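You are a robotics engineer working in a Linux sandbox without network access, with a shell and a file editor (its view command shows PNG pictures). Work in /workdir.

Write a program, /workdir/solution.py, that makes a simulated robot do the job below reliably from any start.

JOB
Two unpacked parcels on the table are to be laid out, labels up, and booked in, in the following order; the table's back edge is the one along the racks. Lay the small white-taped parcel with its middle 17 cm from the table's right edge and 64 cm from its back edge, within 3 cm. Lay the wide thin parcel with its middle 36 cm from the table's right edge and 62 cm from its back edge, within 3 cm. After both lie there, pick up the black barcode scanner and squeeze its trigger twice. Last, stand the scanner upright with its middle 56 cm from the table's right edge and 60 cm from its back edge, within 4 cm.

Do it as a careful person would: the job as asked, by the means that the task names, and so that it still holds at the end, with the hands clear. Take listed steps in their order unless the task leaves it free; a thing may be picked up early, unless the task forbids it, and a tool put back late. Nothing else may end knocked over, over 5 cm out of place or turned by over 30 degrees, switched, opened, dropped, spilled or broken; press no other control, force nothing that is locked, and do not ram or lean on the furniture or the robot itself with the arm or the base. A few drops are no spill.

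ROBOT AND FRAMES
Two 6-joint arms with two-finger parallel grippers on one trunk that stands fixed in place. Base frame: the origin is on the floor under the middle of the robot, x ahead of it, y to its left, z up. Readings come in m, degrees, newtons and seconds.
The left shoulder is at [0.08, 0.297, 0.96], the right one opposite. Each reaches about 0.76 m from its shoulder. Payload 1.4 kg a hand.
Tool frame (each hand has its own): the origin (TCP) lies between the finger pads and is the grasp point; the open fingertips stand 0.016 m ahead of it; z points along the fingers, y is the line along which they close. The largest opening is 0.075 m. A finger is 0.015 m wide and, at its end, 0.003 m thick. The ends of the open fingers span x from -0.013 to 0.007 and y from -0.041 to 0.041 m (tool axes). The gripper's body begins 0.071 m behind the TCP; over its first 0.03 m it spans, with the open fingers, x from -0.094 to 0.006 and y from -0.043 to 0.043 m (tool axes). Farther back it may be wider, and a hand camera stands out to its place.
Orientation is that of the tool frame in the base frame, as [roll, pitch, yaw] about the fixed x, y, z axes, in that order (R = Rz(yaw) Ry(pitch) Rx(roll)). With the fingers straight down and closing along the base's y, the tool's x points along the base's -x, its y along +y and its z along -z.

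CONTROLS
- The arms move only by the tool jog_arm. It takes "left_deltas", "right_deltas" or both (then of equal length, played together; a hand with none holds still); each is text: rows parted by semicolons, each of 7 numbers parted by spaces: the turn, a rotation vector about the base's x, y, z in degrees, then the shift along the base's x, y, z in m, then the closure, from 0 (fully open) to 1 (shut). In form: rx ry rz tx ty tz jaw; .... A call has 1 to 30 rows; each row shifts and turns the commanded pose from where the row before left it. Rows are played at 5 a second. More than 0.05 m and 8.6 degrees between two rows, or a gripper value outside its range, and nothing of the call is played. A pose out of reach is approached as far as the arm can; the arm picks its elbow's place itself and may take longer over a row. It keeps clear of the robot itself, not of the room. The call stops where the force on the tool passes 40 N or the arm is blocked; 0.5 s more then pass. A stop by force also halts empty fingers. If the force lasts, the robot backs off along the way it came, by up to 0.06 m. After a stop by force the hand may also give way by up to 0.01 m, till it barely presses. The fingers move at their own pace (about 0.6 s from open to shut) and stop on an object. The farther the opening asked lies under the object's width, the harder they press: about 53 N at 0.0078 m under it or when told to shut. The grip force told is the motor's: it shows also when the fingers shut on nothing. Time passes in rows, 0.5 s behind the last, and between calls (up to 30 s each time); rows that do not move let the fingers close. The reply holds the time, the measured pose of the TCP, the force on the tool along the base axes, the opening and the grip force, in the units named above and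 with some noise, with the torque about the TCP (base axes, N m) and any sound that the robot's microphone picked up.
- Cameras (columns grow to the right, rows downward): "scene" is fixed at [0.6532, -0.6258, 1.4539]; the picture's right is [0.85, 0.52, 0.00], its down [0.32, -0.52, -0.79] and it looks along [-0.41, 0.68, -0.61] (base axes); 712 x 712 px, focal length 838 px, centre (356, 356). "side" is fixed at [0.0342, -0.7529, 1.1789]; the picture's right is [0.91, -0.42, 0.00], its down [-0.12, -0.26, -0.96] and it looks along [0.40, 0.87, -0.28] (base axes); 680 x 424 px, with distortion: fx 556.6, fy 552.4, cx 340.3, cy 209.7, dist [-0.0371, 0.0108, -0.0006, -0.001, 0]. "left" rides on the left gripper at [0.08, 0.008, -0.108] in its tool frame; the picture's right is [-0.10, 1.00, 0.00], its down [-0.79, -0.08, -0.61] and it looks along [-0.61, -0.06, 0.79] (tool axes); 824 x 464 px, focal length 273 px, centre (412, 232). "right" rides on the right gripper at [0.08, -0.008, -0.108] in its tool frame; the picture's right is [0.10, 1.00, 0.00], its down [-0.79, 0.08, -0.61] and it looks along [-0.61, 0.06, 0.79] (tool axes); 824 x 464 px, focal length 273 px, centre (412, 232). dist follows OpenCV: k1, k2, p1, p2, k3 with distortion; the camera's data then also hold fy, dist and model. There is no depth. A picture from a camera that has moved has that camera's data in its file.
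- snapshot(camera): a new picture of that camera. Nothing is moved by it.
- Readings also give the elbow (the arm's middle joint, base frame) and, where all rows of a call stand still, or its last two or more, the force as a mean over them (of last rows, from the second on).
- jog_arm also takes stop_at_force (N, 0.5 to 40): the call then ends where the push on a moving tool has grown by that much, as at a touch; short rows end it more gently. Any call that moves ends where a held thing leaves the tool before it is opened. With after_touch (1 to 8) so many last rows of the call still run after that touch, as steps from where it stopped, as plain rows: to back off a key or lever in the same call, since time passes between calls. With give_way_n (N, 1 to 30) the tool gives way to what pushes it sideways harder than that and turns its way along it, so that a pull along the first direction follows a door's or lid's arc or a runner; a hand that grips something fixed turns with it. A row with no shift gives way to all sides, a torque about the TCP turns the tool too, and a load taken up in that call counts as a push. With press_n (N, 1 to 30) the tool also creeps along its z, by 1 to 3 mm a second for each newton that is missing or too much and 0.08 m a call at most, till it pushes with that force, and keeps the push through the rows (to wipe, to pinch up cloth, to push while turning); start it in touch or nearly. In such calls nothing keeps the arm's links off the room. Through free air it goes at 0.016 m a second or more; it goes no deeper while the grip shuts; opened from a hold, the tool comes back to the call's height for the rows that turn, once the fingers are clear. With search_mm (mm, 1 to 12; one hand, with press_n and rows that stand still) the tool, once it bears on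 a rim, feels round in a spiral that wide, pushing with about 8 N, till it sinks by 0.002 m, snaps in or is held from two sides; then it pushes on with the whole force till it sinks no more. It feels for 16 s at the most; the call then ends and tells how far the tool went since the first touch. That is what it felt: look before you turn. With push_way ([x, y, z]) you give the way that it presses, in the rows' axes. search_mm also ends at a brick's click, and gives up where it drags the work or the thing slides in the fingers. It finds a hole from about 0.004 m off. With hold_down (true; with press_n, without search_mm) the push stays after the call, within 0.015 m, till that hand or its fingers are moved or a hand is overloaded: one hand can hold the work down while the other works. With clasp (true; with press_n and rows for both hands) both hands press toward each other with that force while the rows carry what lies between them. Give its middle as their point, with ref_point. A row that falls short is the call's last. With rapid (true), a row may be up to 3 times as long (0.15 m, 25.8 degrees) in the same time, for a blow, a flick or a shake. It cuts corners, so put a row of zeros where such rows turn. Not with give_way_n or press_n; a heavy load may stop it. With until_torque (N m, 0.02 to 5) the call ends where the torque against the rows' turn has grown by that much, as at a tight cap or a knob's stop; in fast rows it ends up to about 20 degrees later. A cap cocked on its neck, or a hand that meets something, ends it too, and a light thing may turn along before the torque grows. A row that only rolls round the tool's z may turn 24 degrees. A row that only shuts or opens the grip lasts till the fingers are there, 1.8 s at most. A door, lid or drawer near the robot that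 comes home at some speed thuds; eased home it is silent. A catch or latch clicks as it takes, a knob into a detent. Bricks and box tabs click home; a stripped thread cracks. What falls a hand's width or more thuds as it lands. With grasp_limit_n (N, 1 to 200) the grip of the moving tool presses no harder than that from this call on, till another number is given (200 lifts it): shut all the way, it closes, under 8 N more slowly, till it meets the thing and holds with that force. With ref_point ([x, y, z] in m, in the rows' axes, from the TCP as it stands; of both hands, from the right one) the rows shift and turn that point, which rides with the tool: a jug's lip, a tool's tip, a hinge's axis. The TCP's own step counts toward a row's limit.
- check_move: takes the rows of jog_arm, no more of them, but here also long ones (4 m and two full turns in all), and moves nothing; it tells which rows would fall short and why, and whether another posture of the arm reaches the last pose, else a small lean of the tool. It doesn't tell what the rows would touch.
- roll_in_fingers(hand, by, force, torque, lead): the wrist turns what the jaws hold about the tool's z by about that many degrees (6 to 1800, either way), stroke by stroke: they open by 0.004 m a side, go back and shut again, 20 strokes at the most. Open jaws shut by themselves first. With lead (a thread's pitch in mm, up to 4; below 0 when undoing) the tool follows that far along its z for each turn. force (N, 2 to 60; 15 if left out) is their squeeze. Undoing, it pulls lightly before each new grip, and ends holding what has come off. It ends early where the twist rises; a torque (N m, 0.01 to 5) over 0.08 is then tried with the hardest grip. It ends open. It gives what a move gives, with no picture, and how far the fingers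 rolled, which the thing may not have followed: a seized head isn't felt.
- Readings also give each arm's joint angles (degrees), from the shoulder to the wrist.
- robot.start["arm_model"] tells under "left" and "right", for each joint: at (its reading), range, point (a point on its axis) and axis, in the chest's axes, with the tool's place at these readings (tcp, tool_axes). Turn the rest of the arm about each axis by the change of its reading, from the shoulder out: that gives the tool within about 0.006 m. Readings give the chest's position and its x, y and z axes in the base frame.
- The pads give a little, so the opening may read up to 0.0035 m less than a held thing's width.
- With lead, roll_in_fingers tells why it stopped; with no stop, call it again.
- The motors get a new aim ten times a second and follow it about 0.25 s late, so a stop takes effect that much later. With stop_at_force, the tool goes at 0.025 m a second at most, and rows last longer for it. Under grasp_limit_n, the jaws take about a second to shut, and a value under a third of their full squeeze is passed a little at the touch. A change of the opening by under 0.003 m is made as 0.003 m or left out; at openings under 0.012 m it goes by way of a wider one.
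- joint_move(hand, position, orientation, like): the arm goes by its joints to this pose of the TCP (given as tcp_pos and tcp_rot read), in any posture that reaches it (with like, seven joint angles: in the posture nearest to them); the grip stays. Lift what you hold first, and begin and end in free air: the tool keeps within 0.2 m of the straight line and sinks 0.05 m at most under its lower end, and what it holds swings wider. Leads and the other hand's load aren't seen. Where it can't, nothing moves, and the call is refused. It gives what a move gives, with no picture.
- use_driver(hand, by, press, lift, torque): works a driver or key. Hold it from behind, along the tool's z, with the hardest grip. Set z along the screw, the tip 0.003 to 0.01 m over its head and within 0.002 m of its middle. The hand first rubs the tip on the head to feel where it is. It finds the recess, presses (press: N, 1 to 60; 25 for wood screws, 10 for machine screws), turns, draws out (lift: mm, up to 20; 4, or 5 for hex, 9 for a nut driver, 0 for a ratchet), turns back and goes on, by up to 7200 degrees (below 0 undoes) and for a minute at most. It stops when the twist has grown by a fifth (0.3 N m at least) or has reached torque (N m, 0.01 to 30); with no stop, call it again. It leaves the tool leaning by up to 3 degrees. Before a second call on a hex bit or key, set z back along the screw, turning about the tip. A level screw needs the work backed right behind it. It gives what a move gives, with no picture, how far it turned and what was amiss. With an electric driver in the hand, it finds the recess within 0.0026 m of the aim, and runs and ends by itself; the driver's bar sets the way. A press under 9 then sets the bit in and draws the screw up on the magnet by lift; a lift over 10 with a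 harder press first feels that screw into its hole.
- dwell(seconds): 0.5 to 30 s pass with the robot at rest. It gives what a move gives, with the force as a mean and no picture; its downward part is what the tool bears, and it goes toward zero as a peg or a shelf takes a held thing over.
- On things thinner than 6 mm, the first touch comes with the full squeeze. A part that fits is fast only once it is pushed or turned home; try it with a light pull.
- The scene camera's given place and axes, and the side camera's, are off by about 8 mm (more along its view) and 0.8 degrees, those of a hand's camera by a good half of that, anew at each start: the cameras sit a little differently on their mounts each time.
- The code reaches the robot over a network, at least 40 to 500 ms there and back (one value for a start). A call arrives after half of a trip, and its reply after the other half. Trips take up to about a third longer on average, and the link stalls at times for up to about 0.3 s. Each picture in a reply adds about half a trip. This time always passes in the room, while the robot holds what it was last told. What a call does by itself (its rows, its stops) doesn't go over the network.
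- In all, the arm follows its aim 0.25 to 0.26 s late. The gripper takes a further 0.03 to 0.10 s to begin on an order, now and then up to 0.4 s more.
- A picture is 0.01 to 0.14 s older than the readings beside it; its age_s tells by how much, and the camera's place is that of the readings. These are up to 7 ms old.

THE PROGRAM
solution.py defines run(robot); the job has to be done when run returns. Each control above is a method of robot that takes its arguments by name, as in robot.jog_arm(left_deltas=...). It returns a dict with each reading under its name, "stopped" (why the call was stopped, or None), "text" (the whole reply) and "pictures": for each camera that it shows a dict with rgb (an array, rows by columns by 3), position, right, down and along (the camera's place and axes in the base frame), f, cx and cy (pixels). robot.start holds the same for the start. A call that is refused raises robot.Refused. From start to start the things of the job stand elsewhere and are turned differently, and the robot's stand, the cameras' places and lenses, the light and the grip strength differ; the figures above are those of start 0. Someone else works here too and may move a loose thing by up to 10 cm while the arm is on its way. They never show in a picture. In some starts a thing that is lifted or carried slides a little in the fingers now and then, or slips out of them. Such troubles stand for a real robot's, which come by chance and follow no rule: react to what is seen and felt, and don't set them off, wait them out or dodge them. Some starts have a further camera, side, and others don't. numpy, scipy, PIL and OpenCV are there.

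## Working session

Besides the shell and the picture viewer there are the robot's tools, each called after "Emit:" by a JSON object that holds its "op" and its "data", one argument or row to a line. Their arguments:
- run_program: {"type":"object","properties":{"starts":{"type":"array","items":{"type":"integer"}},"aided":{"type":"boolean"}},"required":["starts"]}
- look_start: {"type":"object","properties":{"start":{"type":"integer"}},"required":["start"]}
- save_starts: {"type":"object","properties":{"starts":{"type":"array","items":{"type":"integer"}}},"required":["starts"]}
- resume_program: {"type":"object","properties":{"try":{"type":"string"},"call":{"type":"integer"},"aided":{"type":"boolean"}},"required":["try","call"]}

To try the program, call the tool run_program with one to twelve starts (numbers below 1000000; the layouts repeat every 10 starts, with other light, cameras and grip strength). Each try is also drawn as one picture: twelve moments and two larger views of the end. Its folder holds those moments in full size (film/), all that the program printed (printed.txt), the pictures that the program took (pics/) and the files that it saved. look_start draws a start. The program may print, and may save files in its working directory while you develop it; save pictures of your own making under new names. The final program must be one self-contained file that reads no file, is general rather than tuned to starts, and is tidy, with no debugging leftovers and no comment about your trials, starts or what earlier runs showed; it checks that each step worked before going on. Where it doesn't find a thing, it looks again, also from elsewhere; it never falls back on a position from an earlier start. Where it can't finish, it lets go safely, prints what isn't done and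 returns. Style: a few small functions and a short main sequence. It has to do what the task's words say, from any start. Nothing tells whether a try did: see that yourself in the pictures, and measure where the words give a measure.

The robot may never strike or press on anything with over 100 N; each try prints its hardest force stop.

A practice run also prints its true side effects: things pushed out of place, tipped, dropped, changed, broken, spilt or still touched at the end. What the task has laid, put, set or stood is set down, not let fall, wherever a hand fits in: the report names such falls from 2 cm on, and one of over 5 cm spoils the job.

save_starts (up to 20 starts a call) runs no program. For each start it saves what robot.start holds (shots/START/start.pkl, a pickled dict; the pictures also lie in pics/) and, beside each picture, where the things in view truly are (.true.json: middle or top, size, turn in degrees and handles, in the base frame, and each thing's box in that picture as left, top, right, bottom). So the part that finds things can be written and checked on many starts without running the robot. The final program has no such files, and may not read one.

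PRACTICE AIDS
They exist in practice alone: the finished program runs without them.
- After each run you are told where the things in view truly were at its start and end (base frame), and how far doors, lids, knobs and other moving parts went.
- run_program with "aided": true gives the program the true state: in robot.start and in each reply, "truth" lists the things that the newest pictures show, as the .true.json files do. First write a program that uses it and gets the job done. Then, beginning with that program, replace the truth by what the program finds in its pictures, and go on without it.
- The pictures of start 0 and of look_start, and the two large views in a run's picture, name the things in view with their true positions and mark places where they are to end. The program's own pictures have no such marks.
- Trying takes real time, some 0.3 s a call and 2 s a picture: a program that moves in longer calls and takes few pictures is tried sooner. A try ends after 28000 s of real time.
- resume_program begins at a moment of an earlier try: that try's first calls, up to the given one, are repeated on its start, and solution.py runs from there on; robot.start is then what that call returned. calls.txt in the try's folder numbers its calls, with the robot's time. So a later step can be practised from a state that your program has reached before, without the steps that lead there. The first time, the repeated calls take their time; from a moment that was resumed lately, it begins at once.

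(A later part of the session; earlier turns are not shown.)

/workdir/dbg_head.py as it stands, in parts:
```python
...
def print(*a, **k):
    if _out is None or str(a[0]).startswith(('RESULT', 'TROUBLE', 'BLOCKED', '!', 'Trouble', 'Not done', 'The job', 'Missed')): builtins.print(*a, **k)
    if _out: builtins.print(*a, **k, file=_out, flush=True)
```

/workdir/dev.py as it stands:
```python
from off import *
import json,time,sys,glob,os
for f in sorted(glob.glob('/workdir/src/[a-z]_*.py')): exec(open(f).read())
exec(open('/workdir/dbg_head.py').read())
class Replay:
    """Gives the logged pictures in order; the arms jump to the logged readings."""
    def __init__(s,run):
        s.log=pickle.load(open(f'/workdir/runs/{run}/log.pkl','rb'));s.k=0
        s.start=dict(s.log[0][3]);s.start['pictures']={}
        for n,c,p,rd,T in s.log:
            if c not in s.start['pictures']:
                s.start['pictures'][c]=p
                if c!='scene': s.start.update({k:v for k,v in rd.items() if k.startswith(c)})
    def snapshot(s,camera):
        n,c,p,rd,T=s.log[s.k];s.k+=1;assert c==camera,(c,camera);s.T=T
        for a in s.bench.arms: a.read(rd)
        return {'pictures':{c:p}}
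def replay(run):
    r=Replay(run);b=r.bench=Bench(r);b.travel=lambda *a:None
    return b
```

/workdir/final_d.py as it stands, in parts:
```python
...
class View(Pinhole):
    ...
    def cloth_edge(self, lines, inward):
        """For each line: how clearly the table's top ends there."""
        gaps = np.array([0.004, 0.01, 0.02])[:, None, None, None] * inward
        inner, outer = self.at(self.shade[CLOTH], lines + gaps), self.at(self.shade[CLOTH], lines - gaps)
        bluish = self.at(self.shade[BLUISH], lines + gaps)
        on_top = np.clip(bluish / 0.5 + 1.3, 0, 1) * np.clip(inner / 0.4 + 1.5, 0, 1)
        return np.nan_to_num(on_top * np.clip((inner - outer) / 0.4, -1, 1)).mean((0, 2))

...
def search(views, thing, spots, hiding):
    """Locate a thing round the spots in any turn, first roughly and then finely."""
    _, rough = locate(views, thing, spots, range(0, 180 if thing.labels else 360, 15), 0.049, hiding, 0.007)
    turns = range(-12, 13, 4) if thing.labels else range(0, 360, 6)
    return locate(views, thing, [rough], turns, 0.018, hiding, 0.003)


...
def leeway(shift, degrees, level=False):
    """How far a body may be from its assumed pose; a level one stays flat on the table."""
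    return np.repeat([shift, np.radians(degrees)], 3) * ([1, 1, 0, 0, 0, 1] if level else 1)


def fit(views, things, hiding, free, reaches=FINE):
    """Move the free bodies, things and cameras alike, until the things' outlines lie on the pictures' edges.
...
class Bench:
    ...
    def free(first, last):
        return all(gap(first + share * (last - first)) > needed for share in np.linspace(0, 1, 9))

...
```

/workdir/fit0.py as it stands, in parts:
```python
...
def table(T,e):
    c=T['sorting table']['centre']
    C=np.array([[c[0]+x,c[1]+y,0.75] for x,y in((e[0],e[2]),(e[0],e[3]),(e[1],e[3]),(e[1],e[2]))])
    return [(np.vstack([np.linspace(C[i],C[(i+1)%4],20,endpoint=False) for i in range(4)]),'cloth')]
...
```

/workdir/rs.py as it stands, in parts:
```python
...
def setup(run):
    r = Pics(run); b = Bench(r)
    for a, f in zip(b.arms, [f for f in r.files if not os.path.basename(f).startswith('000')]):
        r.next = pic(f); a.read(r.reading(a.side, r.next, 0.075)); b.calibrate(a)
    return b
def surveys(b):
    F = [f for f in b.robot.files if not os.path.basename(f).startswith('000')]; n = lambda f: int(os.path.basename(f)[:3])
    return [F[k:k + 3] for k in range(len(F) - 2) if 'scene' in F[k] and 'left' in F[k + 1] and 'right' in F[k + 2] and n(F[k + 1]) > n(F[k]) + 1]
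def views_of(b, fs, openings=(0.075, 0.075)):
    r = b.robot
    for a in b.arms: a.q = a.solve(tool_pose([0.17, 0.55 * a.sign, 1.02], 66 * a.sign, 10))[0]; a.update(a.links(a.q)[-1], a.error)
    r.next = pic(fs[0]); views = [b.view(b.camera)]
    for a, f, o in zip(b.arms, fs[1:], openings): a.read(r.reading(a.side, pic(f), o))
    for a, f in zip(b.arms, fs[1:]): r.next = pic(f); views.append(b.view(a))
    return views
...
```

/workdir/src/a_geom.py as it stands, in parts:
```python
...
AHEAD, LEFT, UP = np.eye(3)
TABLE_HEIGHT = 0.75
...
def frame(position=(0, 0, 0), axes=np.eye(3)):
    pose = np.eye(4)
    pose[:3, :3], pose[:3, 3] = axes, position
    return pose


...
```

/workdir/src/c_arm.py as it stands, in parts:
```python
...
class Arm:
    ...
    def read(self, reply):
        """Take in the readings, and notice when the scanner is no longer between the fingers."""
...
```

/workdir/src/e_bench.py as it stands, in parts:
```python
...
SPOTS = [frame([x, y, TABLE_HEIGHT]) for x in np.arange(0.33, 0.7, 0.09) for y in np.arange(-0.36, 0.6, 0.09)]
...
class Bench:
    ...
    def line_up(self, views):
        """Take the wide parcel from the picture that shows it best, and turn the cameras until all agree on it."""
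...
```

View /workdir/view/rs0.png

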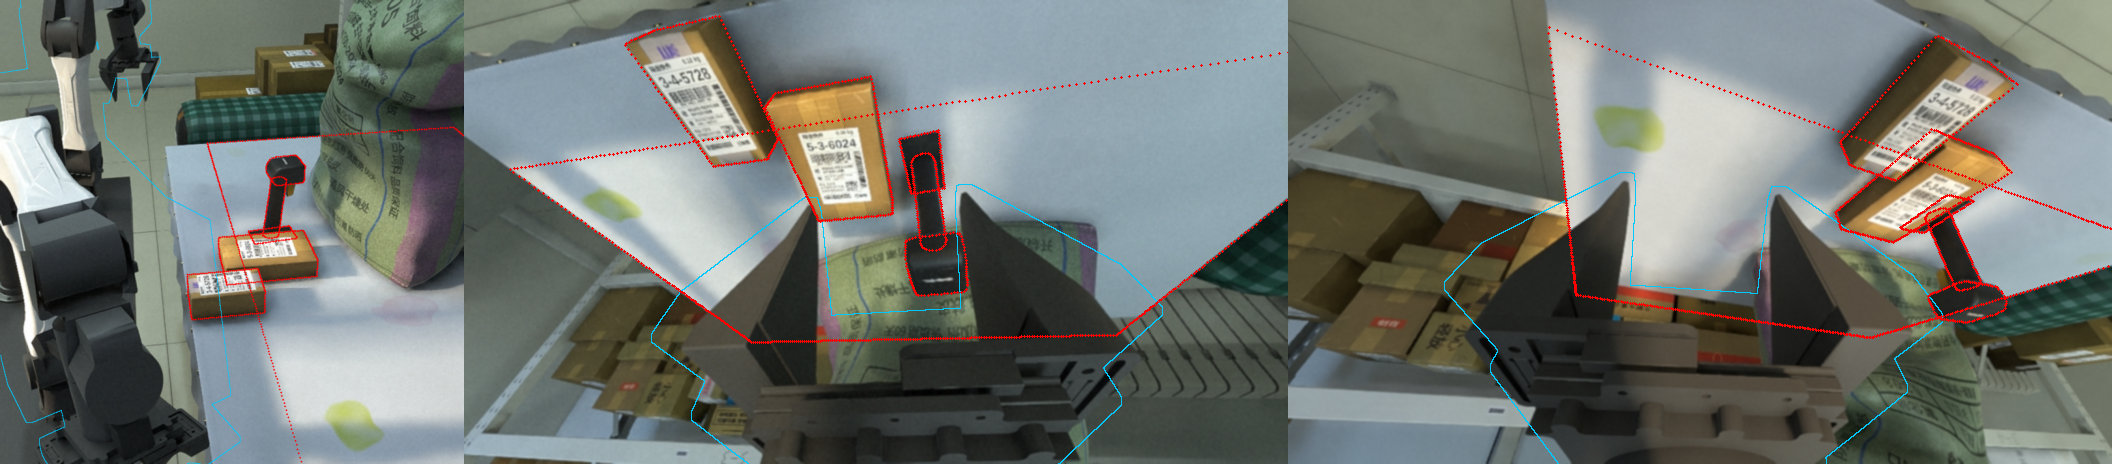

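```bash
cd /workdir && cat > t_tab.py <<'E'
import sys
exec(open('/workdir/rs.py').read().split("if __name__")[0])
import builtins
run=sys.argv[1]; b=setup(run); fs=surveys(b)
known={x:x.pose for x in (b.camera,*b.arms)}
for k in map(int,sys.argv[2:]):
    views=views_of(b,fs[k]); free=b.line_up(views)
    _,b.small.pose=search(views,b.small,SPOTS,[b.wide]); free[b.small]=free[b.wide]
    fit(views,b.parcels,b.parcels,free,(0.02,0.015,0.012,0.009,0.006,0.004))
    ahead,left,_=np.eye(3); offsets=np.arange(0.15,0.5,0.004); span=np.linspace(-0.3,0.6,50)
    lines=offsets[:,None,None]*ahead+span[:,None]*left+TABLE_HEIGHT*UP
    F=np.array([v.cloth_edge(lines,ahead) for v in views]); S=F.sum(0)
    for j in np.argsort(-S)[:14]: builtins.print(round(offsets[j],3),F[:,j].round(2),round(S[j],2))
    for x in (0.674,0.811):
        b.table.pose=frame([x,0.22,0.75]); builtins.print(x,fit(views,[b.table],b.parcels,{b.table:leeway(0.03,5,level=True)}),b.table.place)
E
python3 t_tab.py 056_start74 0; sed -n 60,110p runs/056_start72/calls.txt | tr '\n' ';'
```

```text
0.402 [0.22 0.15 0.17] 0.55
0.406 [0.22 0.15 0.17] 0.54
0.27 [0.07 0.25 0.21] 0.53
0.398 [0.21 0.15 0.15] 0.51
0.41 [0.18 0.14 0.15] 0.47
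0.274 [0.1  0.16 0.2 ] 0.45
0.414 [0.16 0.14 0.15] 0.45
0.278 [0.11 0.16 0.15] 0.43
0.394 [0.18 0.11 0.12] 0.41
0.266 [0.05 0.23 0.12] 0.41
0.39 [0.2  0.1  0.11] 0.4
0.418 [0.1  0.11 0.16] 0.37
0.386 [0.15 0.08 0.11] 0.34
0.282 [0.07 0.12 0.12] 0.32
0.674 {<dev.Thing object at 0x7fd12e901910>: np.float64(0.5467274011826566)} [0.6787 0.2184 0.75  ]
0.811 {<dev.Thing object at 0x7fd12e901910>: np.float64(0.23093986824424004)} [0.8225 0.2252 0.75  ]
60 110.1 s jog_arm;61 111.1 s jog_arm;62 114.6 s jog_arm;63 116.9 s jog_arm;64 119.2 s jog_arm;65 120.3 s jog_arm;66 122.0 s jog_arm;67 122.2 s snapshot;68 122.6 s snapshot;69 130.0 s jog_arm;70 130.9 s jog_arm;71 131.8 s jog_arm;72 134.1 s jog_arm;73 141.0 s jog_arm;74 143.6 s jog_arm;75 144.5 s jog_arm;76 144.7 s snapshot;77 145.0 s snapshot;78 147.9 s jog_arm;79 148.1 s snapshot;80 148.5 s snapshot;81 149.8 s jog_arm;82 153.3 s jog_arm;83 157.2 s jog_arm;84 159.6 s jog_arm;85 160.7 s jog_arm;86 161.8 s jog_arm;87 163.3 s jog_arm;88 163.5 s snapshot;89 163.8 s snapshot;90 170.0 s jog_arm;91 170.9 s jog_arm;92 171.1 s snapshot;93 171.5 s snapshot;94 175.1 s jog_arm;95 175.3 s snapshot;96 175.7 s snapshot;97 178.2 s jog_arm;98 179.1 s jog_arm;99 180.2 s jog_arm;100 181.1 s jog_arm;101 184.6 s jog_arm;102 186.7 s jog_arm;103 189.0 s jog_arm;104 190.1 s jog_arm;105 191.0 s jog_arm;106 192.5 s jog_arm;107 192.7 s snapshot;108 193.1 s snapshot;109 196.5 s jog_arm;110 203.4 s jog_arm;
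```

View /workdir/runs/056_start72/film.png

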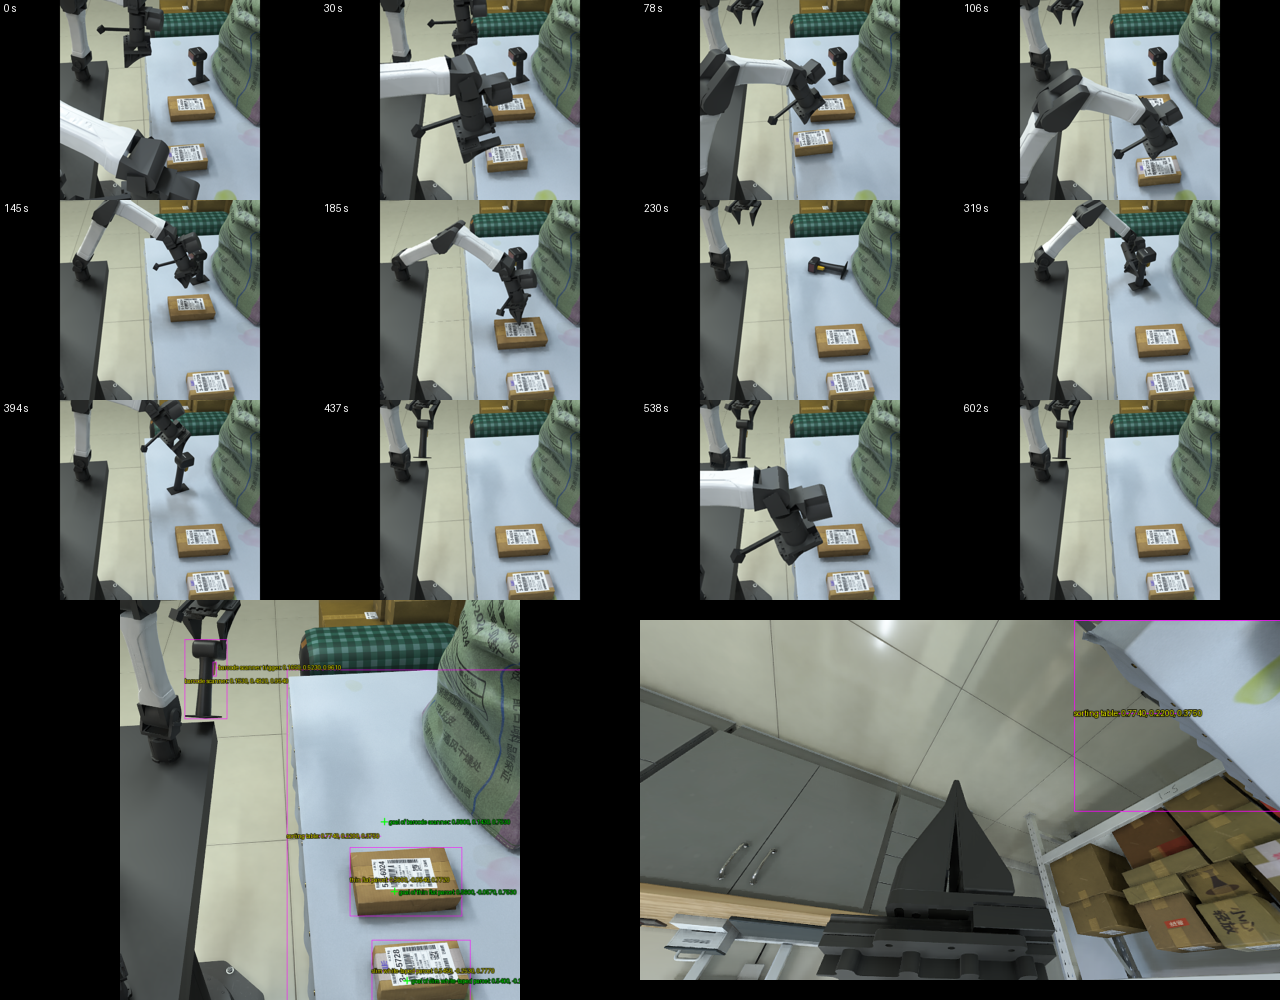

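```bash
cd /workdir && sed -n 110,135p runs/056_start72/calls.txt | tr '\n' ';'; ls runs/056_start72/pics | grep png | tr '\n' ' '; python3 - <<'E'
import pickle,numpy as np,cv2
L=pickle.load(open('/workdir/runs/056_start72/log.pkl','rb'))
ims=[]
for n,c,p,rd,T in L:
    if 105<=n<=135:
        print(n,c,rd['time'],rd['left_tcp_pos'],rd['left_tcp_rot'],rd['left_joint angles'],T['barcode scanner']['centre'],T['barcode scanner']['tilt'])
        if 110<n<125: ims.append(cv2.resize(p['rgb'][:,:,::-1],None,fx=400/p['rgb'].shape[0],fy=400/p['rgb'].shape[0]))
cv2.imwrite('/workdir/view/g72.png',np.vstack([np.hstack(ims[k:k+2]) for k in range(0,len(ims)-1,2)]))
E
```

```text
110 203.4 s jog_arm;111 204.3 s jog_arm;112 205.2 s jog_arm;113 205.4 s snapshot;114 205.8 s snapshot;115 208.3 s jog_arm;116 209.4 s jog_arm;117 210.6 s jog_arm;118 211.7 s jog_arm;119 211.9 s snapshot;120 212.2 s snapshot;121 214.8 s jog_arm;122 215.9 s jog_arm;123 216.9 s jog_arm;124 218.4 s jog_arm;125 225.2 s jog_arm;126 226.5 s jog_arm;127 228.2 s jog_arm;128 229.3 s jog_arm;129 230.2 s jog_arm;130 230.4 s snapshot;131 235.4 s jog_arm;132 236.3 s jog_arm;133 237.2 s jog_arm;134 242.0 s jog_arm;135 242.9 s jog_arm;000_left.png 000_right.png 000_scene.png 000_side.png 005_left.png 010_right.png 016_scene.png 023_left.png 024_right.png 033_scene.png 034_right.png 037_scene.png 038_right.png 043_scene.png 044_right.png 047_scene.png 048_right.png 058_scene.png 059_right.png 062_scene.png 063_right.png 066_scene.png 067_right.png 079_scene.png 080_right.png 090_scene.png 091_left.png 093_scene.png 094_left.png 103_scene.png 104_left.png 107_scene.png 108_left.png 110_scene.png 111_left.png 123_scene.png 124_left.png 130_scene.png 131_left.png 136_scene.png 137_left.png 148_scene.png 155_left.png 156_right.png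 164_scene.png 165_left.png 170_scene.png 171_left.png 179_scene.png 180_left.png 184_scene.png 185_left.png 188_scene.png 189_left.png 196_scene.png 197_left.png 209_scene.png 214_left.png 215_right.png 221_scene.png 222_left.png 227_scene.png 228_left.png 249_scene.png 254_left.png 255_right.png 261_scene.png 266_left.png 267_right.png 273_scene.png 278_left.png 279_right.png 107 scene 192.5 [0.5385, -0.0409, 0.899] [-153.6, 1.5, -122.7] [31.4, 52.0, 0.0, 53.4, 48.2, 90.7, 88.1] [0.634, 0.361, 0.846] 0
108 left 192.5 [0.5385, -0.0409, 0.899] [-153.6, 1.5, -122.7] [31.4, 52.0, 0.0, 53.4, 48.2, 90.7, 88.1] [0.634, 0.361, 0.846] 0
113 scene 205.2 [0.5648, 0.3261, 1.0066] [180.0, 42.5, -162.3] [-0.2, 24.2, 0.0, 76.4, 38.2, 101.7, 13.0] [0.634, 0.361, 0.846] 0
114 left 205.2 [0.5648, 0.3261, 1.0066] [180.0, 42.5, -162.3] [-0.2, 24.2, 0.0, 76.4, 38.2, 101.7, 13.0] [0.634, 0.361, 0.846] 0
119 scene 211.7 [0.5963, 0.3439, 0.9689] [177.9, 44.0, -162.9] [-1.7, 31.0, 0.0, 75.6, 30.8, 102.7, 11.3] [0.641, 0.365, 0.847] 1
120 left 211.7 [0.5963, 0.3439, 0.9689] [177.9, 44.0, -162.9] [-1.7, 31.0, 0.0, 75.6, 30.8, 102.7, 11.3] [0.641, 0.365, 0.847] 1
130 scene 230.2 [0.1591, 0.5576, 1.0203] [177.9, 13.8, -116.2] [-67.6, -1.7, 0.0, 96.4, 71.5, 91.2, -3.8] [0.592, 0.453, 0.781] 88
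```

View /workdir/view/g72.png

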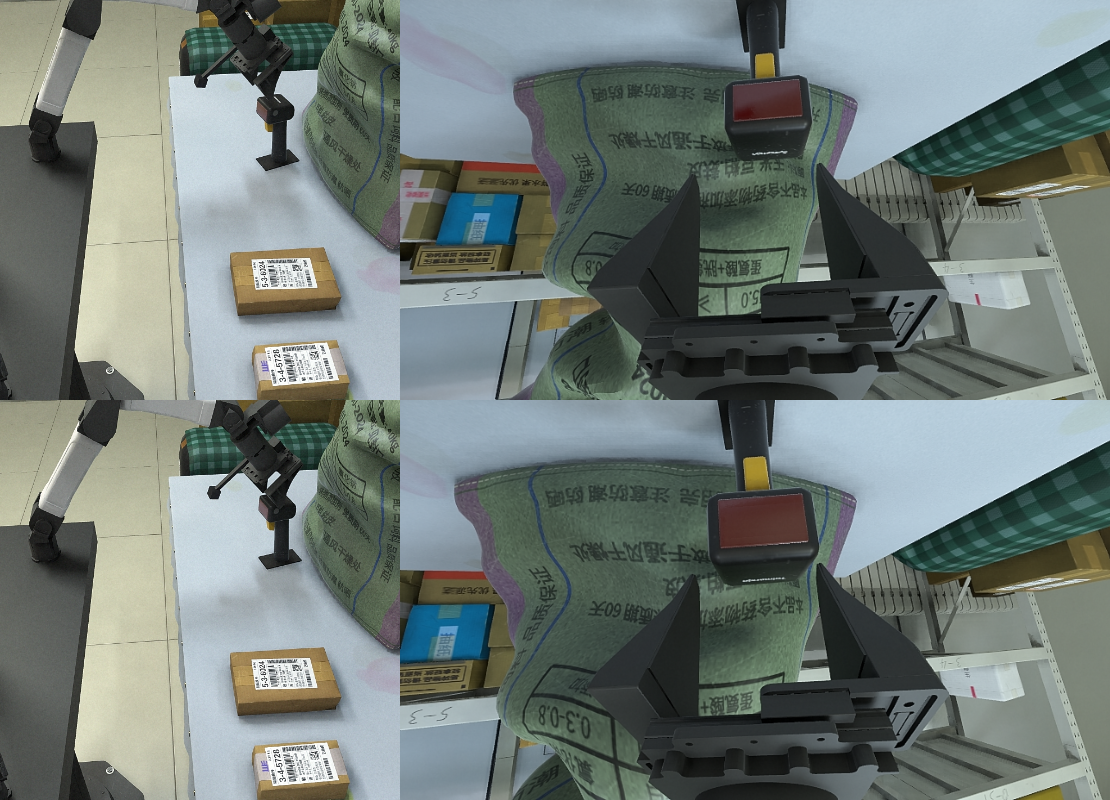

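```bash
cd /workdir; ls; wc -l src/*; cat mk.sh; cat src/g_scanner.py
```

```text
an.py
d0.txt
d1.txt
dbg_head.py
dev.py
e0.txt
e1.txt
exp1.py
exp2.py
exp3.py
exp4.py
exp5.py
exp6.py
explib.py
f0.txt
f1.txt
feas.py
feas2.py
fin.py
final_a.py
final_b.py
final_c.py
final_d.py
fit0.py
full.txt
g0.txt
g1.txt
kin.py
kin2.py
m1.pkl
m1.py
m2.py
meet.py
mk.sh
mont.py
mv.py
mv2.py
off.py
pics
r0.txt
r1.txt
rl.py
rl2.py
rs.py
rs2.py
rs3.py
rs4.py
rs5.py
rs6.py
rs7.py
rs8.py
runs
shots
sim.py
solution.py
src
src_v020
src_v025
src_v028
src_v037
st
st.py
start0
t_all.py
t_b.py
t_blk.py
t_crop.py
t_deep.py
t_edge.py
t_fall.py
t_fall2.py
t_feat.py
t_fing.py
t_fing2.py
t_fing3.py
t_g.py
t_g2.py
t_g3.py
t_g4.py
t_g5.py
t_kal.py
t_lie.py
t_lie2.py
t_meet.py
t_occ.py
t_rand.py
t_rand2.py
t_rep.py
t_slide.py
t_sv.py
t_tab.py
t_true.py
t_vis.py
view
x1.py
x2.py
x3.py
x4.py
x5.py
x6.py
x7.py
x8.py
x9.py
   89 src/a_geom.py
   77 src/b_things.py
  181 src/c_arm.py
  234 src/d_vision.py
  214 src/e_bench.py
   88 src/f_slide.py
  200 src/g_scanner.py
   75 src/h_main.py
 1158 total
#!/bin/bash
cd /workdir; cat src/[a-z]_*.py ${1:+dbg_head.py} $1 > solution.py; python3 -c "import ast;ast.parse(open('solution.py').read())"; wc -l solution.py


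# ---------------------------------------------------------------- the scanner

HEEL, TRIGGER, HEAD = np.array([[-0.046, 0, 0.003], [0.013, 0, 0.121], [0.02, 0, 0.162]])
ON_HANDLE, ON_TRIGGER, ON_HEAD = (0.026, 0.042), (0.043, 0.063), (0.058, 0.072)  # openings of the shut fingers
STANDING, LIFT = np.eye(4), 0.06
CLEAR_PLACE = 0.71, 0.66


def head_grasp(tilt):
    """A hand's pose on the head, in the scanner's frame: from behind, or from in front if the tilt is below 0."""
    return tool_pose(HEAD, 180 * (tilt < 0), abs(tilt))


def handle_grasp(rest, tilt, aside=0):
    """A hand's pose on the handle of the lying scanner, clear of the trigger; tilts under 90 can stand it up."""
    height = 0.09 if 60 < tilt < 90 else 0.073
    return tool_pose(height * UP, np.degrees(heading(-rest[2])) + aside, tilt, 180 * (tilt < 90))


def stances(bench, goal, rest, *holds):
    """The ways in which the left hand might bring the scanner over the goal, so that later holds are in reach too."""
    for yaw in np.radians(range(0, 360, 10)):
        hands = [frame(goal + 0.03 * UP, turn(UP * yaw)) @ rest @ hold for hold in holds]
        margin = bench.left.margin(*hands)
        yield min(margin, 10) + 0.1 * margin, [(bench.left, backed(hands[0], way)) for way in (0, 0.05)]


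def grasps(bench, goal):
    """The ways in which the left hand might take the head so that it can also put the scanner down."""
    for tilt in (-54, -46, -38, -30, 30, 38, 46, 54):
        pose = bench.scanner.pose @ head_grasp(tilt)
        _, last = max(stances(bench, goal, STANDING, head_grasp(tilt)), key=lambda choice: choice[0])
        first = [(bench.left, each) for each in (pose, backed(pose, 0.09), moved(pose, LIFT * UP))]
        yield -0.1 * abs(abs(tilt) - 40), first + last


def rescues(bench, tilts):
    """The ways in which the left hand might take the fallen scanner by the handle."""
    for tilt, aside, skew in itertools.product(tilts, (0, -15, 15, -30, 30), (0, -12, 12)):
        pose = bench.scanner.pose @ handle_grasp(bench.scanner.rest, tilt, aside) @ frame(axes=turn(UP * np.radians(skew)))
        yield -0.2 * abs(aside) - 0.5 * abs(skew), [(bench.left, each) for each in (pose, backed(pose, 0.09), moved(pose, LIFT * UP))]


def pinches(bench, pose, rolls):
    """The ways in which the right hand, upside down, might take trigger and handle between its fingers."""
    side = np.sign(pose[:3, 1] @ LEFT)
    for tilt, roll in itertools.product((74, 80, 86), rolls):
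        hand = pose @ tool_pose(TRIGGER + 0.004 * side * LEFT, 90 * side, tilt, roll)
        yield -0.2 * np.hypot(tilt - 80, roll - 180), [(bench.right, hand), (bench.right, backed(hand, 0.09))]


def meetings(bench, hold, goal):
    """The ways in which the left hand might hold the scanner out to the right one, low over the table."""
    facing = turn(UP * np.pi * (hold[0, 2] < 0))
    options = (-0.14, -0.11, -0.08), (-0.04, -0.01), range(6, 39, 8), (8, 16), (0, 10, 20)
    for x, y, yaw, lean, pitch in itertools.product(*options):
        axes = Rotation.from_euler("yxz", [-pitch, -lean, yaw], degrees=True).as_matrix() @ facing
        pose = frame(goal + [x, y, LIFT + TRIGGER[2]], axes) @ frame(-TRIGGER)
        for merit, stages in pinches(bench, pose, [180]):
            yield merit + 20 * x - 0.1 * np.hypot(lean, pitch), [(bench.left, pose @ hold), *stages]


def swing_round(bench):
    """Draw the scanner's heel sideways, which swings it round for the hand."""
    arm, scanner = bench.left, bench.scanner
    bench.take(arm, opening=0)
    heel, side = apply(scanner.pose, HEEL), scanner.pose[:3, 1]
    shift = 0.08 * side * np.sign(side @ (arm.base - heel))
    if apply(inverse(bench.table.pose), heel + shift)[0] + TABLE_HALF[0] < 0.06:
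        shift = -shift
    choices = strokes(bench, [arm], [heel + 0.02 * UP], shift, (30, 38, 46), (-90, -70, 70, 90))
    _, pose = bench.choose(choices, least=0.007)
    if pose is None:
        raise Trouble("no hand can get at the scanner")
    hold = inverse(scanner.pose) @ pose
    bench.travel(arm, backed(pose, 0.16))
    if bench.approach(arm, scanner, hold, [0.08, 0.03, 0]):
        draw(arm, moved(scanner.pose @ hold, -0.02 * UP), shift, 5)
        arm.move(backed(arm.pose, 0.11), within=0.01)
        scanner.pose = moved(scanner.pose, 0.7 * shift)
        bench.sight(scanner, arm)


def seize(bench, pose, widths):
    """Shut the left hand on the scanner at this pose and lift it; gives whether the fingers hold it."""
    arm, scanner = bench.left, bench.scanner
    hold = inverse(scanner.pose) @ pose
    bench.take(arm, OPENING)
    bench.travel(arm, backed(pose, 0.09))
    if bench.approach(arm, scanner, hold, [0.045, 0]):
        arm.grip(0, rows=8, grasp_limit_n=200)
        if widths[0] < arm.opening < widths[1]:
            arm.held = scanner
            arm.move(moved(arm.pose, LIFT * UP), 0.012, 0.01)
            return True
        let_go(arm)
    return False


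def raise_up(bench):
    """Stand the fallen scanner on its foot, or else lay it down so that the next grasp can."""
    scanner, rest = bench.scanner, bench.scanner.rest
    tilt = 58 if abs(rest[2, 1]) > 0.5 else 68
    for tilts, ending in (([tilt], [STANDING]), ([112, 122, 132], [rest, handle_grasp(rest, tilt)]), ):
        _, pose = bench.choose(rescues(bench, tilts), ignore=[scanner], least=0.005)
        if pose is not None:
            if seize(bench, pose, ON_HANDLE):
                put(bench, bench.spot(*CLEAR_PLACE), *ending)
                bench.sight(scanner, bench.left)
            return
    raise Trouble("no hand can get at the fallen scanner")


def pick_up(bench, goal):
    """Take the scanner by the head with the left hand and lift it off the table."""
    for _ in range(8):
        if not bench.scanner.upright:
            raise_up(bench)
            continue
        _, pose = bench.choose(grasps(bench, goal), ignore=[bench.scanner])
        if pose is None:
            swing_round(bench)
        elif seize(bench, pose, ON_HEAD):
            return
    raise Trouble("the scanner cannot be picked up")


def let_go(arm):
    arm.held = None
    arm.grip(OPENING, rows=6)
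    arm.move(backed(arm.pose, 0.09), 0.012, 0.01)


def check_hold(bench):
    """Look how the left hand holds the scanner's head; gives the hand's pose in the scanner's frame."""
    bench.look(bench.left)
    hold = inverse(bench.scanner.pose) @ bench.left.pose
    if length(hold[:3, 3] - HEAD) > 0.02:
        raise Trouble("the scanner has slid in the fingers")
    return hold


def squeeze(bench, goal):
    """Hold the scanner out and let the right hand pinch trigger and handle until that has been done twice."""
    left, right, scanner = bench.left, bench.right, bench.scanner
    _, pose = bench.choose(meetings(bench, check_hold(bench), goal), ignore=[scanner])
    if pose is None:
        raise Trouble("the hands cannot meet at the scanner")
    bench.travel(left, pose)
    right.grip(OPENING)
    for _ in range(4):
        check_hold(bench)
        _, pose = bench.choose(pinches(bench, scanner.pose, (172, 180, 188)), ignore=[scanner])
        if pose is None:
            raise Trouble("the right hand cannot reach the trigger")
        bench.travel(right, backed(pose, 0.09))
        if bench.approach(right, scanner, inverse(scanner.pose) @ pose, [0.045, 0]):
            while bench.squeezes < 2 and pinch(right):
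                bench.squeezes += 1
            right.move(backed(right.pose, 0.09), 0.015, 0.01)
        if bench.squeezes == 2:
            bench.park(right)
            return
    raise Trouble("the trigger cannot be squeezed")


def pinch(arm):
    """Shut and open the fingers once; gives whether they stopped on handle and trigger, with the trigger in."""
    try:
        arm.grip(0.03, rows=7, grasp_limit_n=22)
        width = arm.opening
    finally:
        arm.grip(OPENING)
    hit = ON_TRIGGER[0] < width < ON_TRIGGER[1]
    print("Squeezed the trigger." if hit else "Missed the trigger.")
    return hit


def put(bench, goal, rest=STANDING, *later_holds):
    """Carry the scanner over the goal and set it down there."""
    arm, scanner = bench.left, bench.scanner
    for _ in range(2):
        bench.look(arm)
        _, pose = bench.choose(stances(bench, goal, rest, inverse(scanner.pose) @ arm.pose, *later_holds))
        if pose is None:
            raise Trouble("the left hand cannot put the scanner on its place")
        bench.travel(arm, pose)
    set_down(bench, arm)


def set_down(bench, arm):
    """Lower what the hand holds, level, until the table bears it, and let go."""
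    bench.look(arm)
    pose = arm.held.landing @ inverse(arm.held.pose) @ arm.pose
    arm.move(moved(pose, 0.01 * UP), 0.01)
    touch = arm.line(moved(pose, -0.004 * UP), 0.004)
    arm.follow(touch + touch[-1:] * 4, np.r_[np.zeros(len(touch)), 1, 2, 3, 3][:, None] * -UP)
    let_go(arm)
```

```bash
cd /workdir; cat src/a_geom.py src/b_things.py src/c_arm.py
```

```text
"""Slide two parcels to their places, squeeze the scanner's trigger twice and stand the scanner up.

The parcels are too wide for the jaws, so a fingertip presses on them and slides them. The left
hand lifts the scanner by its head and the right hand pinches trigger and handle together.
Things and the hands' own pose errors are measured by fitting outlines to the pictures.
"""
import itertools

import cv2
import numpy as np
from scipy.ndimage import map_coordinates
from scipy.spatial import KDTree
from scipy.spatial.transform import Rotation

AHEAD, LEFT, UP = np.eye(3)
TABLE_HEIGHT = 0.75


class Trouble(Exception):
    """A step that cannot be finished."""


# ---------------------------------------------------------------- geometry

def turn(vector):
    return cv2.Rodrigues(np.array(vector, float))[0]


def turn_vector(matrix):
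    return Rotation.from_matrix(matrix).as_rotvec()


def heading(vector):
    return np.arctan2(vector[1], vector[0])


def length(vector):
    return np.linalg.norm(vector)


def frame(position=(0, 0, 0), axes=np.eye(3)):
    pose = np.eye(4)
    pose[:3, :3], pose[:3, 3] = axes, position
    return pose


def inverse(pose):
    return np.linalg.inv(pose)


def apply(pose, points):
    return np.asarray(points) @ pose[:3, :3].T + pose[:3, 3]


def moved(pose, shift, spin=(0, 0, 0)):
    """The pose shifted, and turned about its own origin, both in the base's axes."""
    return frame(pose[:3, 3] + shift, turn(spin) @ pose[:3, :3])


def between(start, goal):
    """The shift and the rotation vector that lead from one pose to another."""
    return goal[:3, 3] - start[:3, 3], turn_vector(goal[:3, :3] @ start[:3, :3].T)


def backed(pose, distance):
    return pose @ frame(-distance * UP)


def tool_pose(position, azimuth, tilt, roll=0):
    """Fingers leaning from straight down by tilt toward azimuth (all angles in degrees)."""
    azimuth, tilt, roll = np.radians([azimuth, tilt, roll])
    return frame(position, turn(UP * azimuth) @ turn(LEFT * (np.pi - tilt)) @ turn(UP * roll))


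def box(low, high):
    return np.array(list(itertools.product(*zip(low, high))), float)


def filled(corners, steps=4):
    """Points along all the lines between a convex part's corners."""
    first, second = np.triu_indices(len(corners), 1)
    share = np.linspace(0, 1, steps + 1)[:, None, None]
    return (corners[first] * share + corners[second] * (1 - share)).reshape(-1, 3)


def eased(steps):
    count = int(1.5 * steps) + 1
    return (1 - np.cos(np.pi * np.arange(1, count + 1) / count)) / 2


# ---------------------------------------------------------------- the things

TABLE_HALF = np.array([0.4075, 0.632, 0.0])
ROUNDED_EDGE = 0.004  # the table reaches this much farther to the right than its flat top
# Weights on the logarithms of red, green and blue that make a thing stand out by about 1.
COLOURS = BROWN, BLACK, CLOTH, BLUISH = (2, -1, -1), (-0.7, -0.3, 0), (-1.3, 0.7, 2.7), (0.4, -5, 5.8)


class Thing:
    """A rigid thing of convex parts, with labels of another colour; its origin is the middle of its underside.

    Its rests are the poses in which it stays put on a level spot: upright, and tipped by each of the falls.
    """

    def __init__(self, name, colour, parts, labels=(), spacing=0.004, falls=()):
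        self.name, self.colour, self.parts, self.labels, self.spacing = name, colour, parts, labels, spacing
        corners = np.concatenate(parts)
        self.middle = (corners.min(0) + corners.max(0)) / 2
        self.radius = np.linalg.norm(corners - self.middle, axis=1).max()
        self.points = np.concatenate([filled(box(part.min(0), part.max(0)), 7) for part in parts])
        self.pose, self.rests = None, [np.eye(4)]
        for axes in map(turn, np.radians(falls)):
            self.rests.append(frame(-np.r_[axes[:2] @ self.middle, (corners @ axes[2]).min()], axes))

    @property
    def place(self):
        return apply(self.pose, self.middle)

    @property
    def rest(self):
        return max(self.rests, key=lambda rest: rest[2, :3] @ self.pose[2, :3])

    @property
    def upright(self):
        return self.rest is self.rests[0]

    @property
    def landing(self):
        """The pose that it takes when put straight down on the table."""
        level = self.pose @ inverse(self.rest)
        return frame([*level[:2, 3], TABLE_HEIGHT], turn(UP * heading(level[:3, 0]))) @ self.rest

    def labels_facing(self, pose, eye):
        eye = apply(inverse(pose), eye)
        return [label for label in self.labels if (eye - label.mean(0)) @ (label.mean(0) - self.middle) > 0]

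    def distance(self, points):
        """How far the nearest of the points is from the boxes round the parts."""
        local = apply(inverse(self.pose), points)
        beyond = np.array([np.maximum(part.min(0) - local, local - part.max(0)) for part in self.parts])
        return (np.linalg.norm(np.maximum(beyond, 0), axis=2) + np.minimum(beyond.max(2), 0)).min()


def make_table():
    return Thing("table", CLOTH, [filled(box(-TABLE_HALF, TABLE_HALF)[::2], 40)], spacing=0.008)


def make_parcel(name, size, label, white_tape=0):
    (x, y, z), (u, v), w = np.array(size) / [2, 2, 1], np.array(label) / 2, white_tape / 2
    tapes = [box([-x, -w, z], [x, w, z]), box([-x, -w, 0], [-x, w, z]), box([x, -w, 0], [x, w, z])] if w else []
    return Thing(name, BROWN, [box([-x, -y, 0], [x, y, z])], [box([-u, -v, z], [u, v, z])] + tapes)


def make_scanner():
    """Foot, handle and rounded head; x points the way the trigger faces."""
    ring = np.linspace(0, 2 * np.pi, 16, endpoint=False)
    handle = [(x + long * np.cos(a), wide * np.sin(a), z) for a in ring
              for x, z, long, wide in ((-0.010, 0.003, 0.0188, 0.0175), (0.0053, 0.145, 0.0174, 0.0153))]
    corners = ((0.050, 0.183, 0), (0.004, 0.1685, 0.0146), (-0.0025, 0.160, 0.008), (0.050, 0.152, 0))
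    head = [(x + reach * np.cos(a), side * (0.0255 + 0.007 * np.sin(b)), z + reach * np.sin(a))
            for k, (x, z, radius) in enumerate(corners) for a in (k + np.linspace(0, 1, 4)) * np.pi / 2
            for b in np.linspace(0, np.pi / 2, 3) for reach in [radius + 0.007 * np.cos(b)] for side in (-1, 1)]
    foot = box([-0.057, -0.0275, 0], [0.0455, 0.0275, 0.003])
    falls = 86 * LEFT, -103 * LEFT, 88 * AHEAD, -88 * AHEAD
    return Thing("scanner", BLACK, [foot, np.array(handle), np.array(head)], falls=falls)


# ---------------------------------------------------------------- the arms

OPENING = 0.075
LINKS = np.array([[0, 0, 0], [0.02, 0, 0], [0, 0, 0.264], [0.245, 0, 0.06], [0.074, 0, 0], [0, 0, 0]])
AXES = np.array([UP, LEFT, LEFT, LEFT, UP, AHEAD])
TOOL = frame([0.1663, 0, -0.044], turn(LEFT * np.pi / 2))
LIMITS = np.radians([[-140, -88, -65, -88, -85, -118], [140, 118, 85, 88, 85, 118]])
STIFFNESS = np.array([80, 80, 80, 10, 10, 10])  # N m per radian
SLACK = np.radians([0.2, 0.55, 0.42, 0.38, 0.24, 0.28])  # how far friction keeps each joint from its aim
LINK_SHAPES = (box([-0.04, -0.05, -0.05], [0.04, 0.05, 0.31]), box([-0.04, -0.045, 0], [0.28, 0.045, 0.1]),
               box([-0.035, -0.045, -0.035], [0.105, 0.045, 0.09]))
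HAND_SHAPES = (box([-0.095, -0.047, -0.08], [0.008, 0.047, -0.056]),
               box([-0.075, -0.031, -0.2], [-0.013, 0.031, -0.08]),
               box([0.066, -0.018, -0.138], [0.103, 0.018, -0.102]))
FINGER = np.array([[0.007, 0, 0.016], [-0.002, 0, 0.016], [0.007, 0.003, 0.016], [0.007, 0, -0.058],
                   [0.007, 0.035, -0.042], [0.007, 0.035, -0.058], [-0.094, 0, -0.044], [-0.094, 0.033, -0.05]])
FINGERTIP = np.array([[0.005, 0, 0.016], [0.005, 0.0027, 0.016], [-0.0025, 0, 0.016], [-0.0025, 0.0027, 0.016],
                      [0.007, 0, -0.012], [0.007, 0.0056, -0.012], [-0.027, 0, -0.012]])


def both_sides(shape, opening):
    return [(shape + LEFT * opening / 2) * [1, side, 1] for side in (-1, 1)]


def chain(base, q):
    """The frames of the six links, and last the tool's."""
    frames = [frame(base)]
    for link, axis, angle in zip(LINKS, AXES, q):
        frames.append(frames[-1] @ frame(link, turn(axis * angle)))
    return frames[1:] + [frames[-1] @ TOOL]


def joint_angles(base, pose):
    """The joint angles for a tool pose, and by how much the elbow could still stretch (m)."""
    wrist = pose @ inverse(TOOL)
    x, y, z = wrist[:3, 3] - base
    swing = np.arctan2(y, x)
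    m = turn(-UP * swing) @ wrist[:3, :3]
    pitch = np.arctan2(-m[2, 0], m[0, 0])
    out, up = np.hypot(x, y) - LINKS[1, 0] - LINKS[4, 0] * np.cos(pitch), z + LINKS[4, 0] * np.sin(pitch)
    upper, fore = length(LINKS[2]), length(LINKS[3])
    bend = np.arccos(np.clip((out ** 2 + up ** 2 - upper ** 2 - fore ** 2) / (2 * upper * fore), -1, 1))
    shoulder = np.arctan2(out, up) - np.arctan2(fore * np.sin(bend), upper + fore * np.cos(bend))
    elbow = bend - np.arctan2(LINKS[3, 0], LINKS[3, 2])
    yaw, roll = np.arcsin(np.clip(m[1, 0], -1, 1)), np.arctan2(-m[1, 2], m[1, 1])
    return np.array([swing, shoulder, elbow, pitch - shoulder - elbow, yaw, roll]), upper + fore - np.hypot(out, up)


class Arm:
    """One arm. Joint angles are those that the motors read; poses are those of the real fingers.

    The two differ by the flaws (offsets of the six joints and of the base), which are learnt from
    the pictures, and by a small remaining error in the tool's frame.
    """

    def __init__(self, robot, side):
        self.robot, self.side, self.sign = robot, side, 1 if side == "left" else -1
        self.base = np.array([0.06, 0.3 * self.sign, 0.96])
        self.flaws, self.doubt = np.zeros(9), np.diag([0.044] * 6 + [0.01] * 3) ** 2
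        self.way, self.spring, self.jaw, self.opening = np.zeros(6), np.zeros(6), 0.0, OPENING
        self.held, self.other, self.model, self.error = None, None, np.eye(4), np.eye(4)
        self.read(robot.start)
        self.mount = inverse(self.pose) @ camera_pose(robot.start["pictures"][side])

    def read(self, reply):
        """Take in the readings, and notice when the scanner is no longer between the fingers."""
        axes = Rotation.from_euler("xyz", reply[self.side + "_tcp_rot"], degrees=True).as_matrix()
        self.q, _ = joint_angles(self.base, frame(reply[self.side + "_tcp_pos"], axes))
        before, self.opening = self.opening, reply[self.side + "_opening"]
        self.update(self.links(self.q)[-1], self.error)
        if self.held and self.opening < before - 0.007:
            self.held.pose, self.held = self.held.landing, None
            raise Trouble("the scanner has slipped out of the fingers")

    def update(self, model, error):
        if self.held:
            self.held.pose = model @ error @ inverse(self.pose) @ self.held.pose
        self.model, self.error = model, error

    @property
    def pose(self):
        return self.model @ self.error

    @pose.setter
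    def pose(self, pose):
        self.update(self.model, inverse(self.model) @ pose)

    @property
    def parked(self):
        return self.q[0] * self.sign > np.radians(55) and self.q[1] < np.radians(10)

    def links(self, q):
        return chain(self.base + self.flaws[6:], q + self.flaws[:6])

    def slopes(self, q):
        """How the tool shifts and turns with each joint."""
        *links, tool = self.links(q)
        axes = np.array([link[:3, :3] @ axis for link, axis in zip(links, AXES)])
        return np.c_[np.cross(axes, tool[:3, 3] - np.array(links)[:, :3, 3]), axes].T

    def learn(self):
        """Put the likely share of the hand's present error down to the flaws (a Kalman step)."""
        slopes, doubt = np.c_[self.slopes(self.q), np.eye(6, 3)], self.doubt + np.diag([0.0035] * 6 + [0] * 3) ** 2
        gain = doubt @ slopes.T @ inverse(slopes @ doubt @ slopes.T + np.diag([0.003] * 3 + [0.012] * 3) ** 2)
        self.flaws += gain @ np.concatenate(between(self.model, self.pose))
        self.doubt, model = doubt - gain @ slopes @ doubt, self.links(self.q)[-1]
        self.update(model, inverse(model) @ self.pose)

    def solve(self, pose):
        """Joint angles for a pose, and the degrees they keep from their limits (below 0: out of reach)."""
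        q, stretch = joint_angles(self.base + self.flaws[6:], pose @ inverse(self.error))
        q -= self.flaws[:6]
        return q, np.degrees(min(7 * (stretch - 0.002), (q - LIMITS[0]).min(), (LIMITS[1] - q).min()))

    def margin(self, *poses):
        return min(self.solve(pose)[1] for pose in poses)

    def parts(self, q, opening):
        """The corners of the arm's convex parts, in the base frame."""
        frames = self.links(q)
        return ([apply(link, shape) for link, shape in zip(frames[1:], LINK_SHAPES)]
                + [apply(frames[-1] @ self.error, shape) for shape in (*HAND_SHAPES, *both_sides(FINGER, opening))])

    def points(self, q):
        """Points all over the arm and what it holds."""
        points = [filled(part, 7) for part in self.parts(q, self.opening)]
        if self.held:
            points.append(apply(self.links(q)[-1] @ inverse(self.model) @ self.held.pose, self.held.points))
        return np.concatenate(points)

    def follow(self, path, forces=None):
        """Play joint angles, one set a row, allowing for the joints' friction and for a push on the work."""
        last, rows, before = chain(self.base, self.q + self.way * SLACK + self.spring)[-1], [], self.q
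        for k, q in enumerate(path):
            moving = np.abs(q - before) > np.radians(0.12)
            self.way, before = np.where(moving, np.sign(q - before), self.way), np.where(moving, q, before)
            self.spring = np.zeros(6) if forces is None else forces[k] @ self.slopes(q)[:3] / STIFFNESS
            aim = chain(self.base, q + self.way * SLACK + self.spring)[-1]
            shift, spin = between(last, aim)
            count = int(max(length(shift) / 0.045, length(spin) / 0.14)) + 1
            rows += [np.r_[np.degrees(spin) / count, shift / count, self.jaw]] * count
            last = aim
        return self.play(rows)

    def play(self, rows, **options):
        """Send rows to the robot; gives whether all of them were played."""
        for first in range(0, len(rows), 30):
            text = "; ".join(" ".join(f"{value:.5f}" for value in row) for row in rows[first:first + 30])
            reply = self.robot.jog_arm(**{self.side + "_deltas": text}, **options)
            if reply["stopped"]:
                self.way, self.spring = np.zeros(6), np.zeros(6)
            for arm in (self, self.other):
                arm.read(reply)
            if reply["stopped"] or "out of reach" in reply["text"]:
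                return False
        return True

    def line(self, goal, step):
        """Joint angles along a straight line that begins and ends gently."""
        shift, spin = between(self.pose, goal)
        path = [self.solve(moved(self.pose, share * shift, share * spin))
                for share in eased(max(length(shift), 0.25 * length(spin)) / step)]
        if min(margin for _, margin in path) < -3:
            raise Trouble(f"the {self.side} arm cannot reach far enough")
        return [q for q, _ in path]

    def move(self, goal, step=0.02, within=0.003):
        """Go straight to a pose and make up for what the soft joints leave over."""
        for _ in range(4):
            self.follow(self.line(goal, step))
            shift, spin = between(self.pose, goal)
            if max(length(shift), 0.1 * length(spin)) < within:
                return
            if length(shift) > 0.025:
                raise Trouble(f"the {self.side} hand is held up on its way")

    def grip(self, opening, rows=5, **options):
        self.jaw = 1 - opening / OPENING
        self.play([np.r_[np.zeros(6), self.jaw]] * rows, **options)
```

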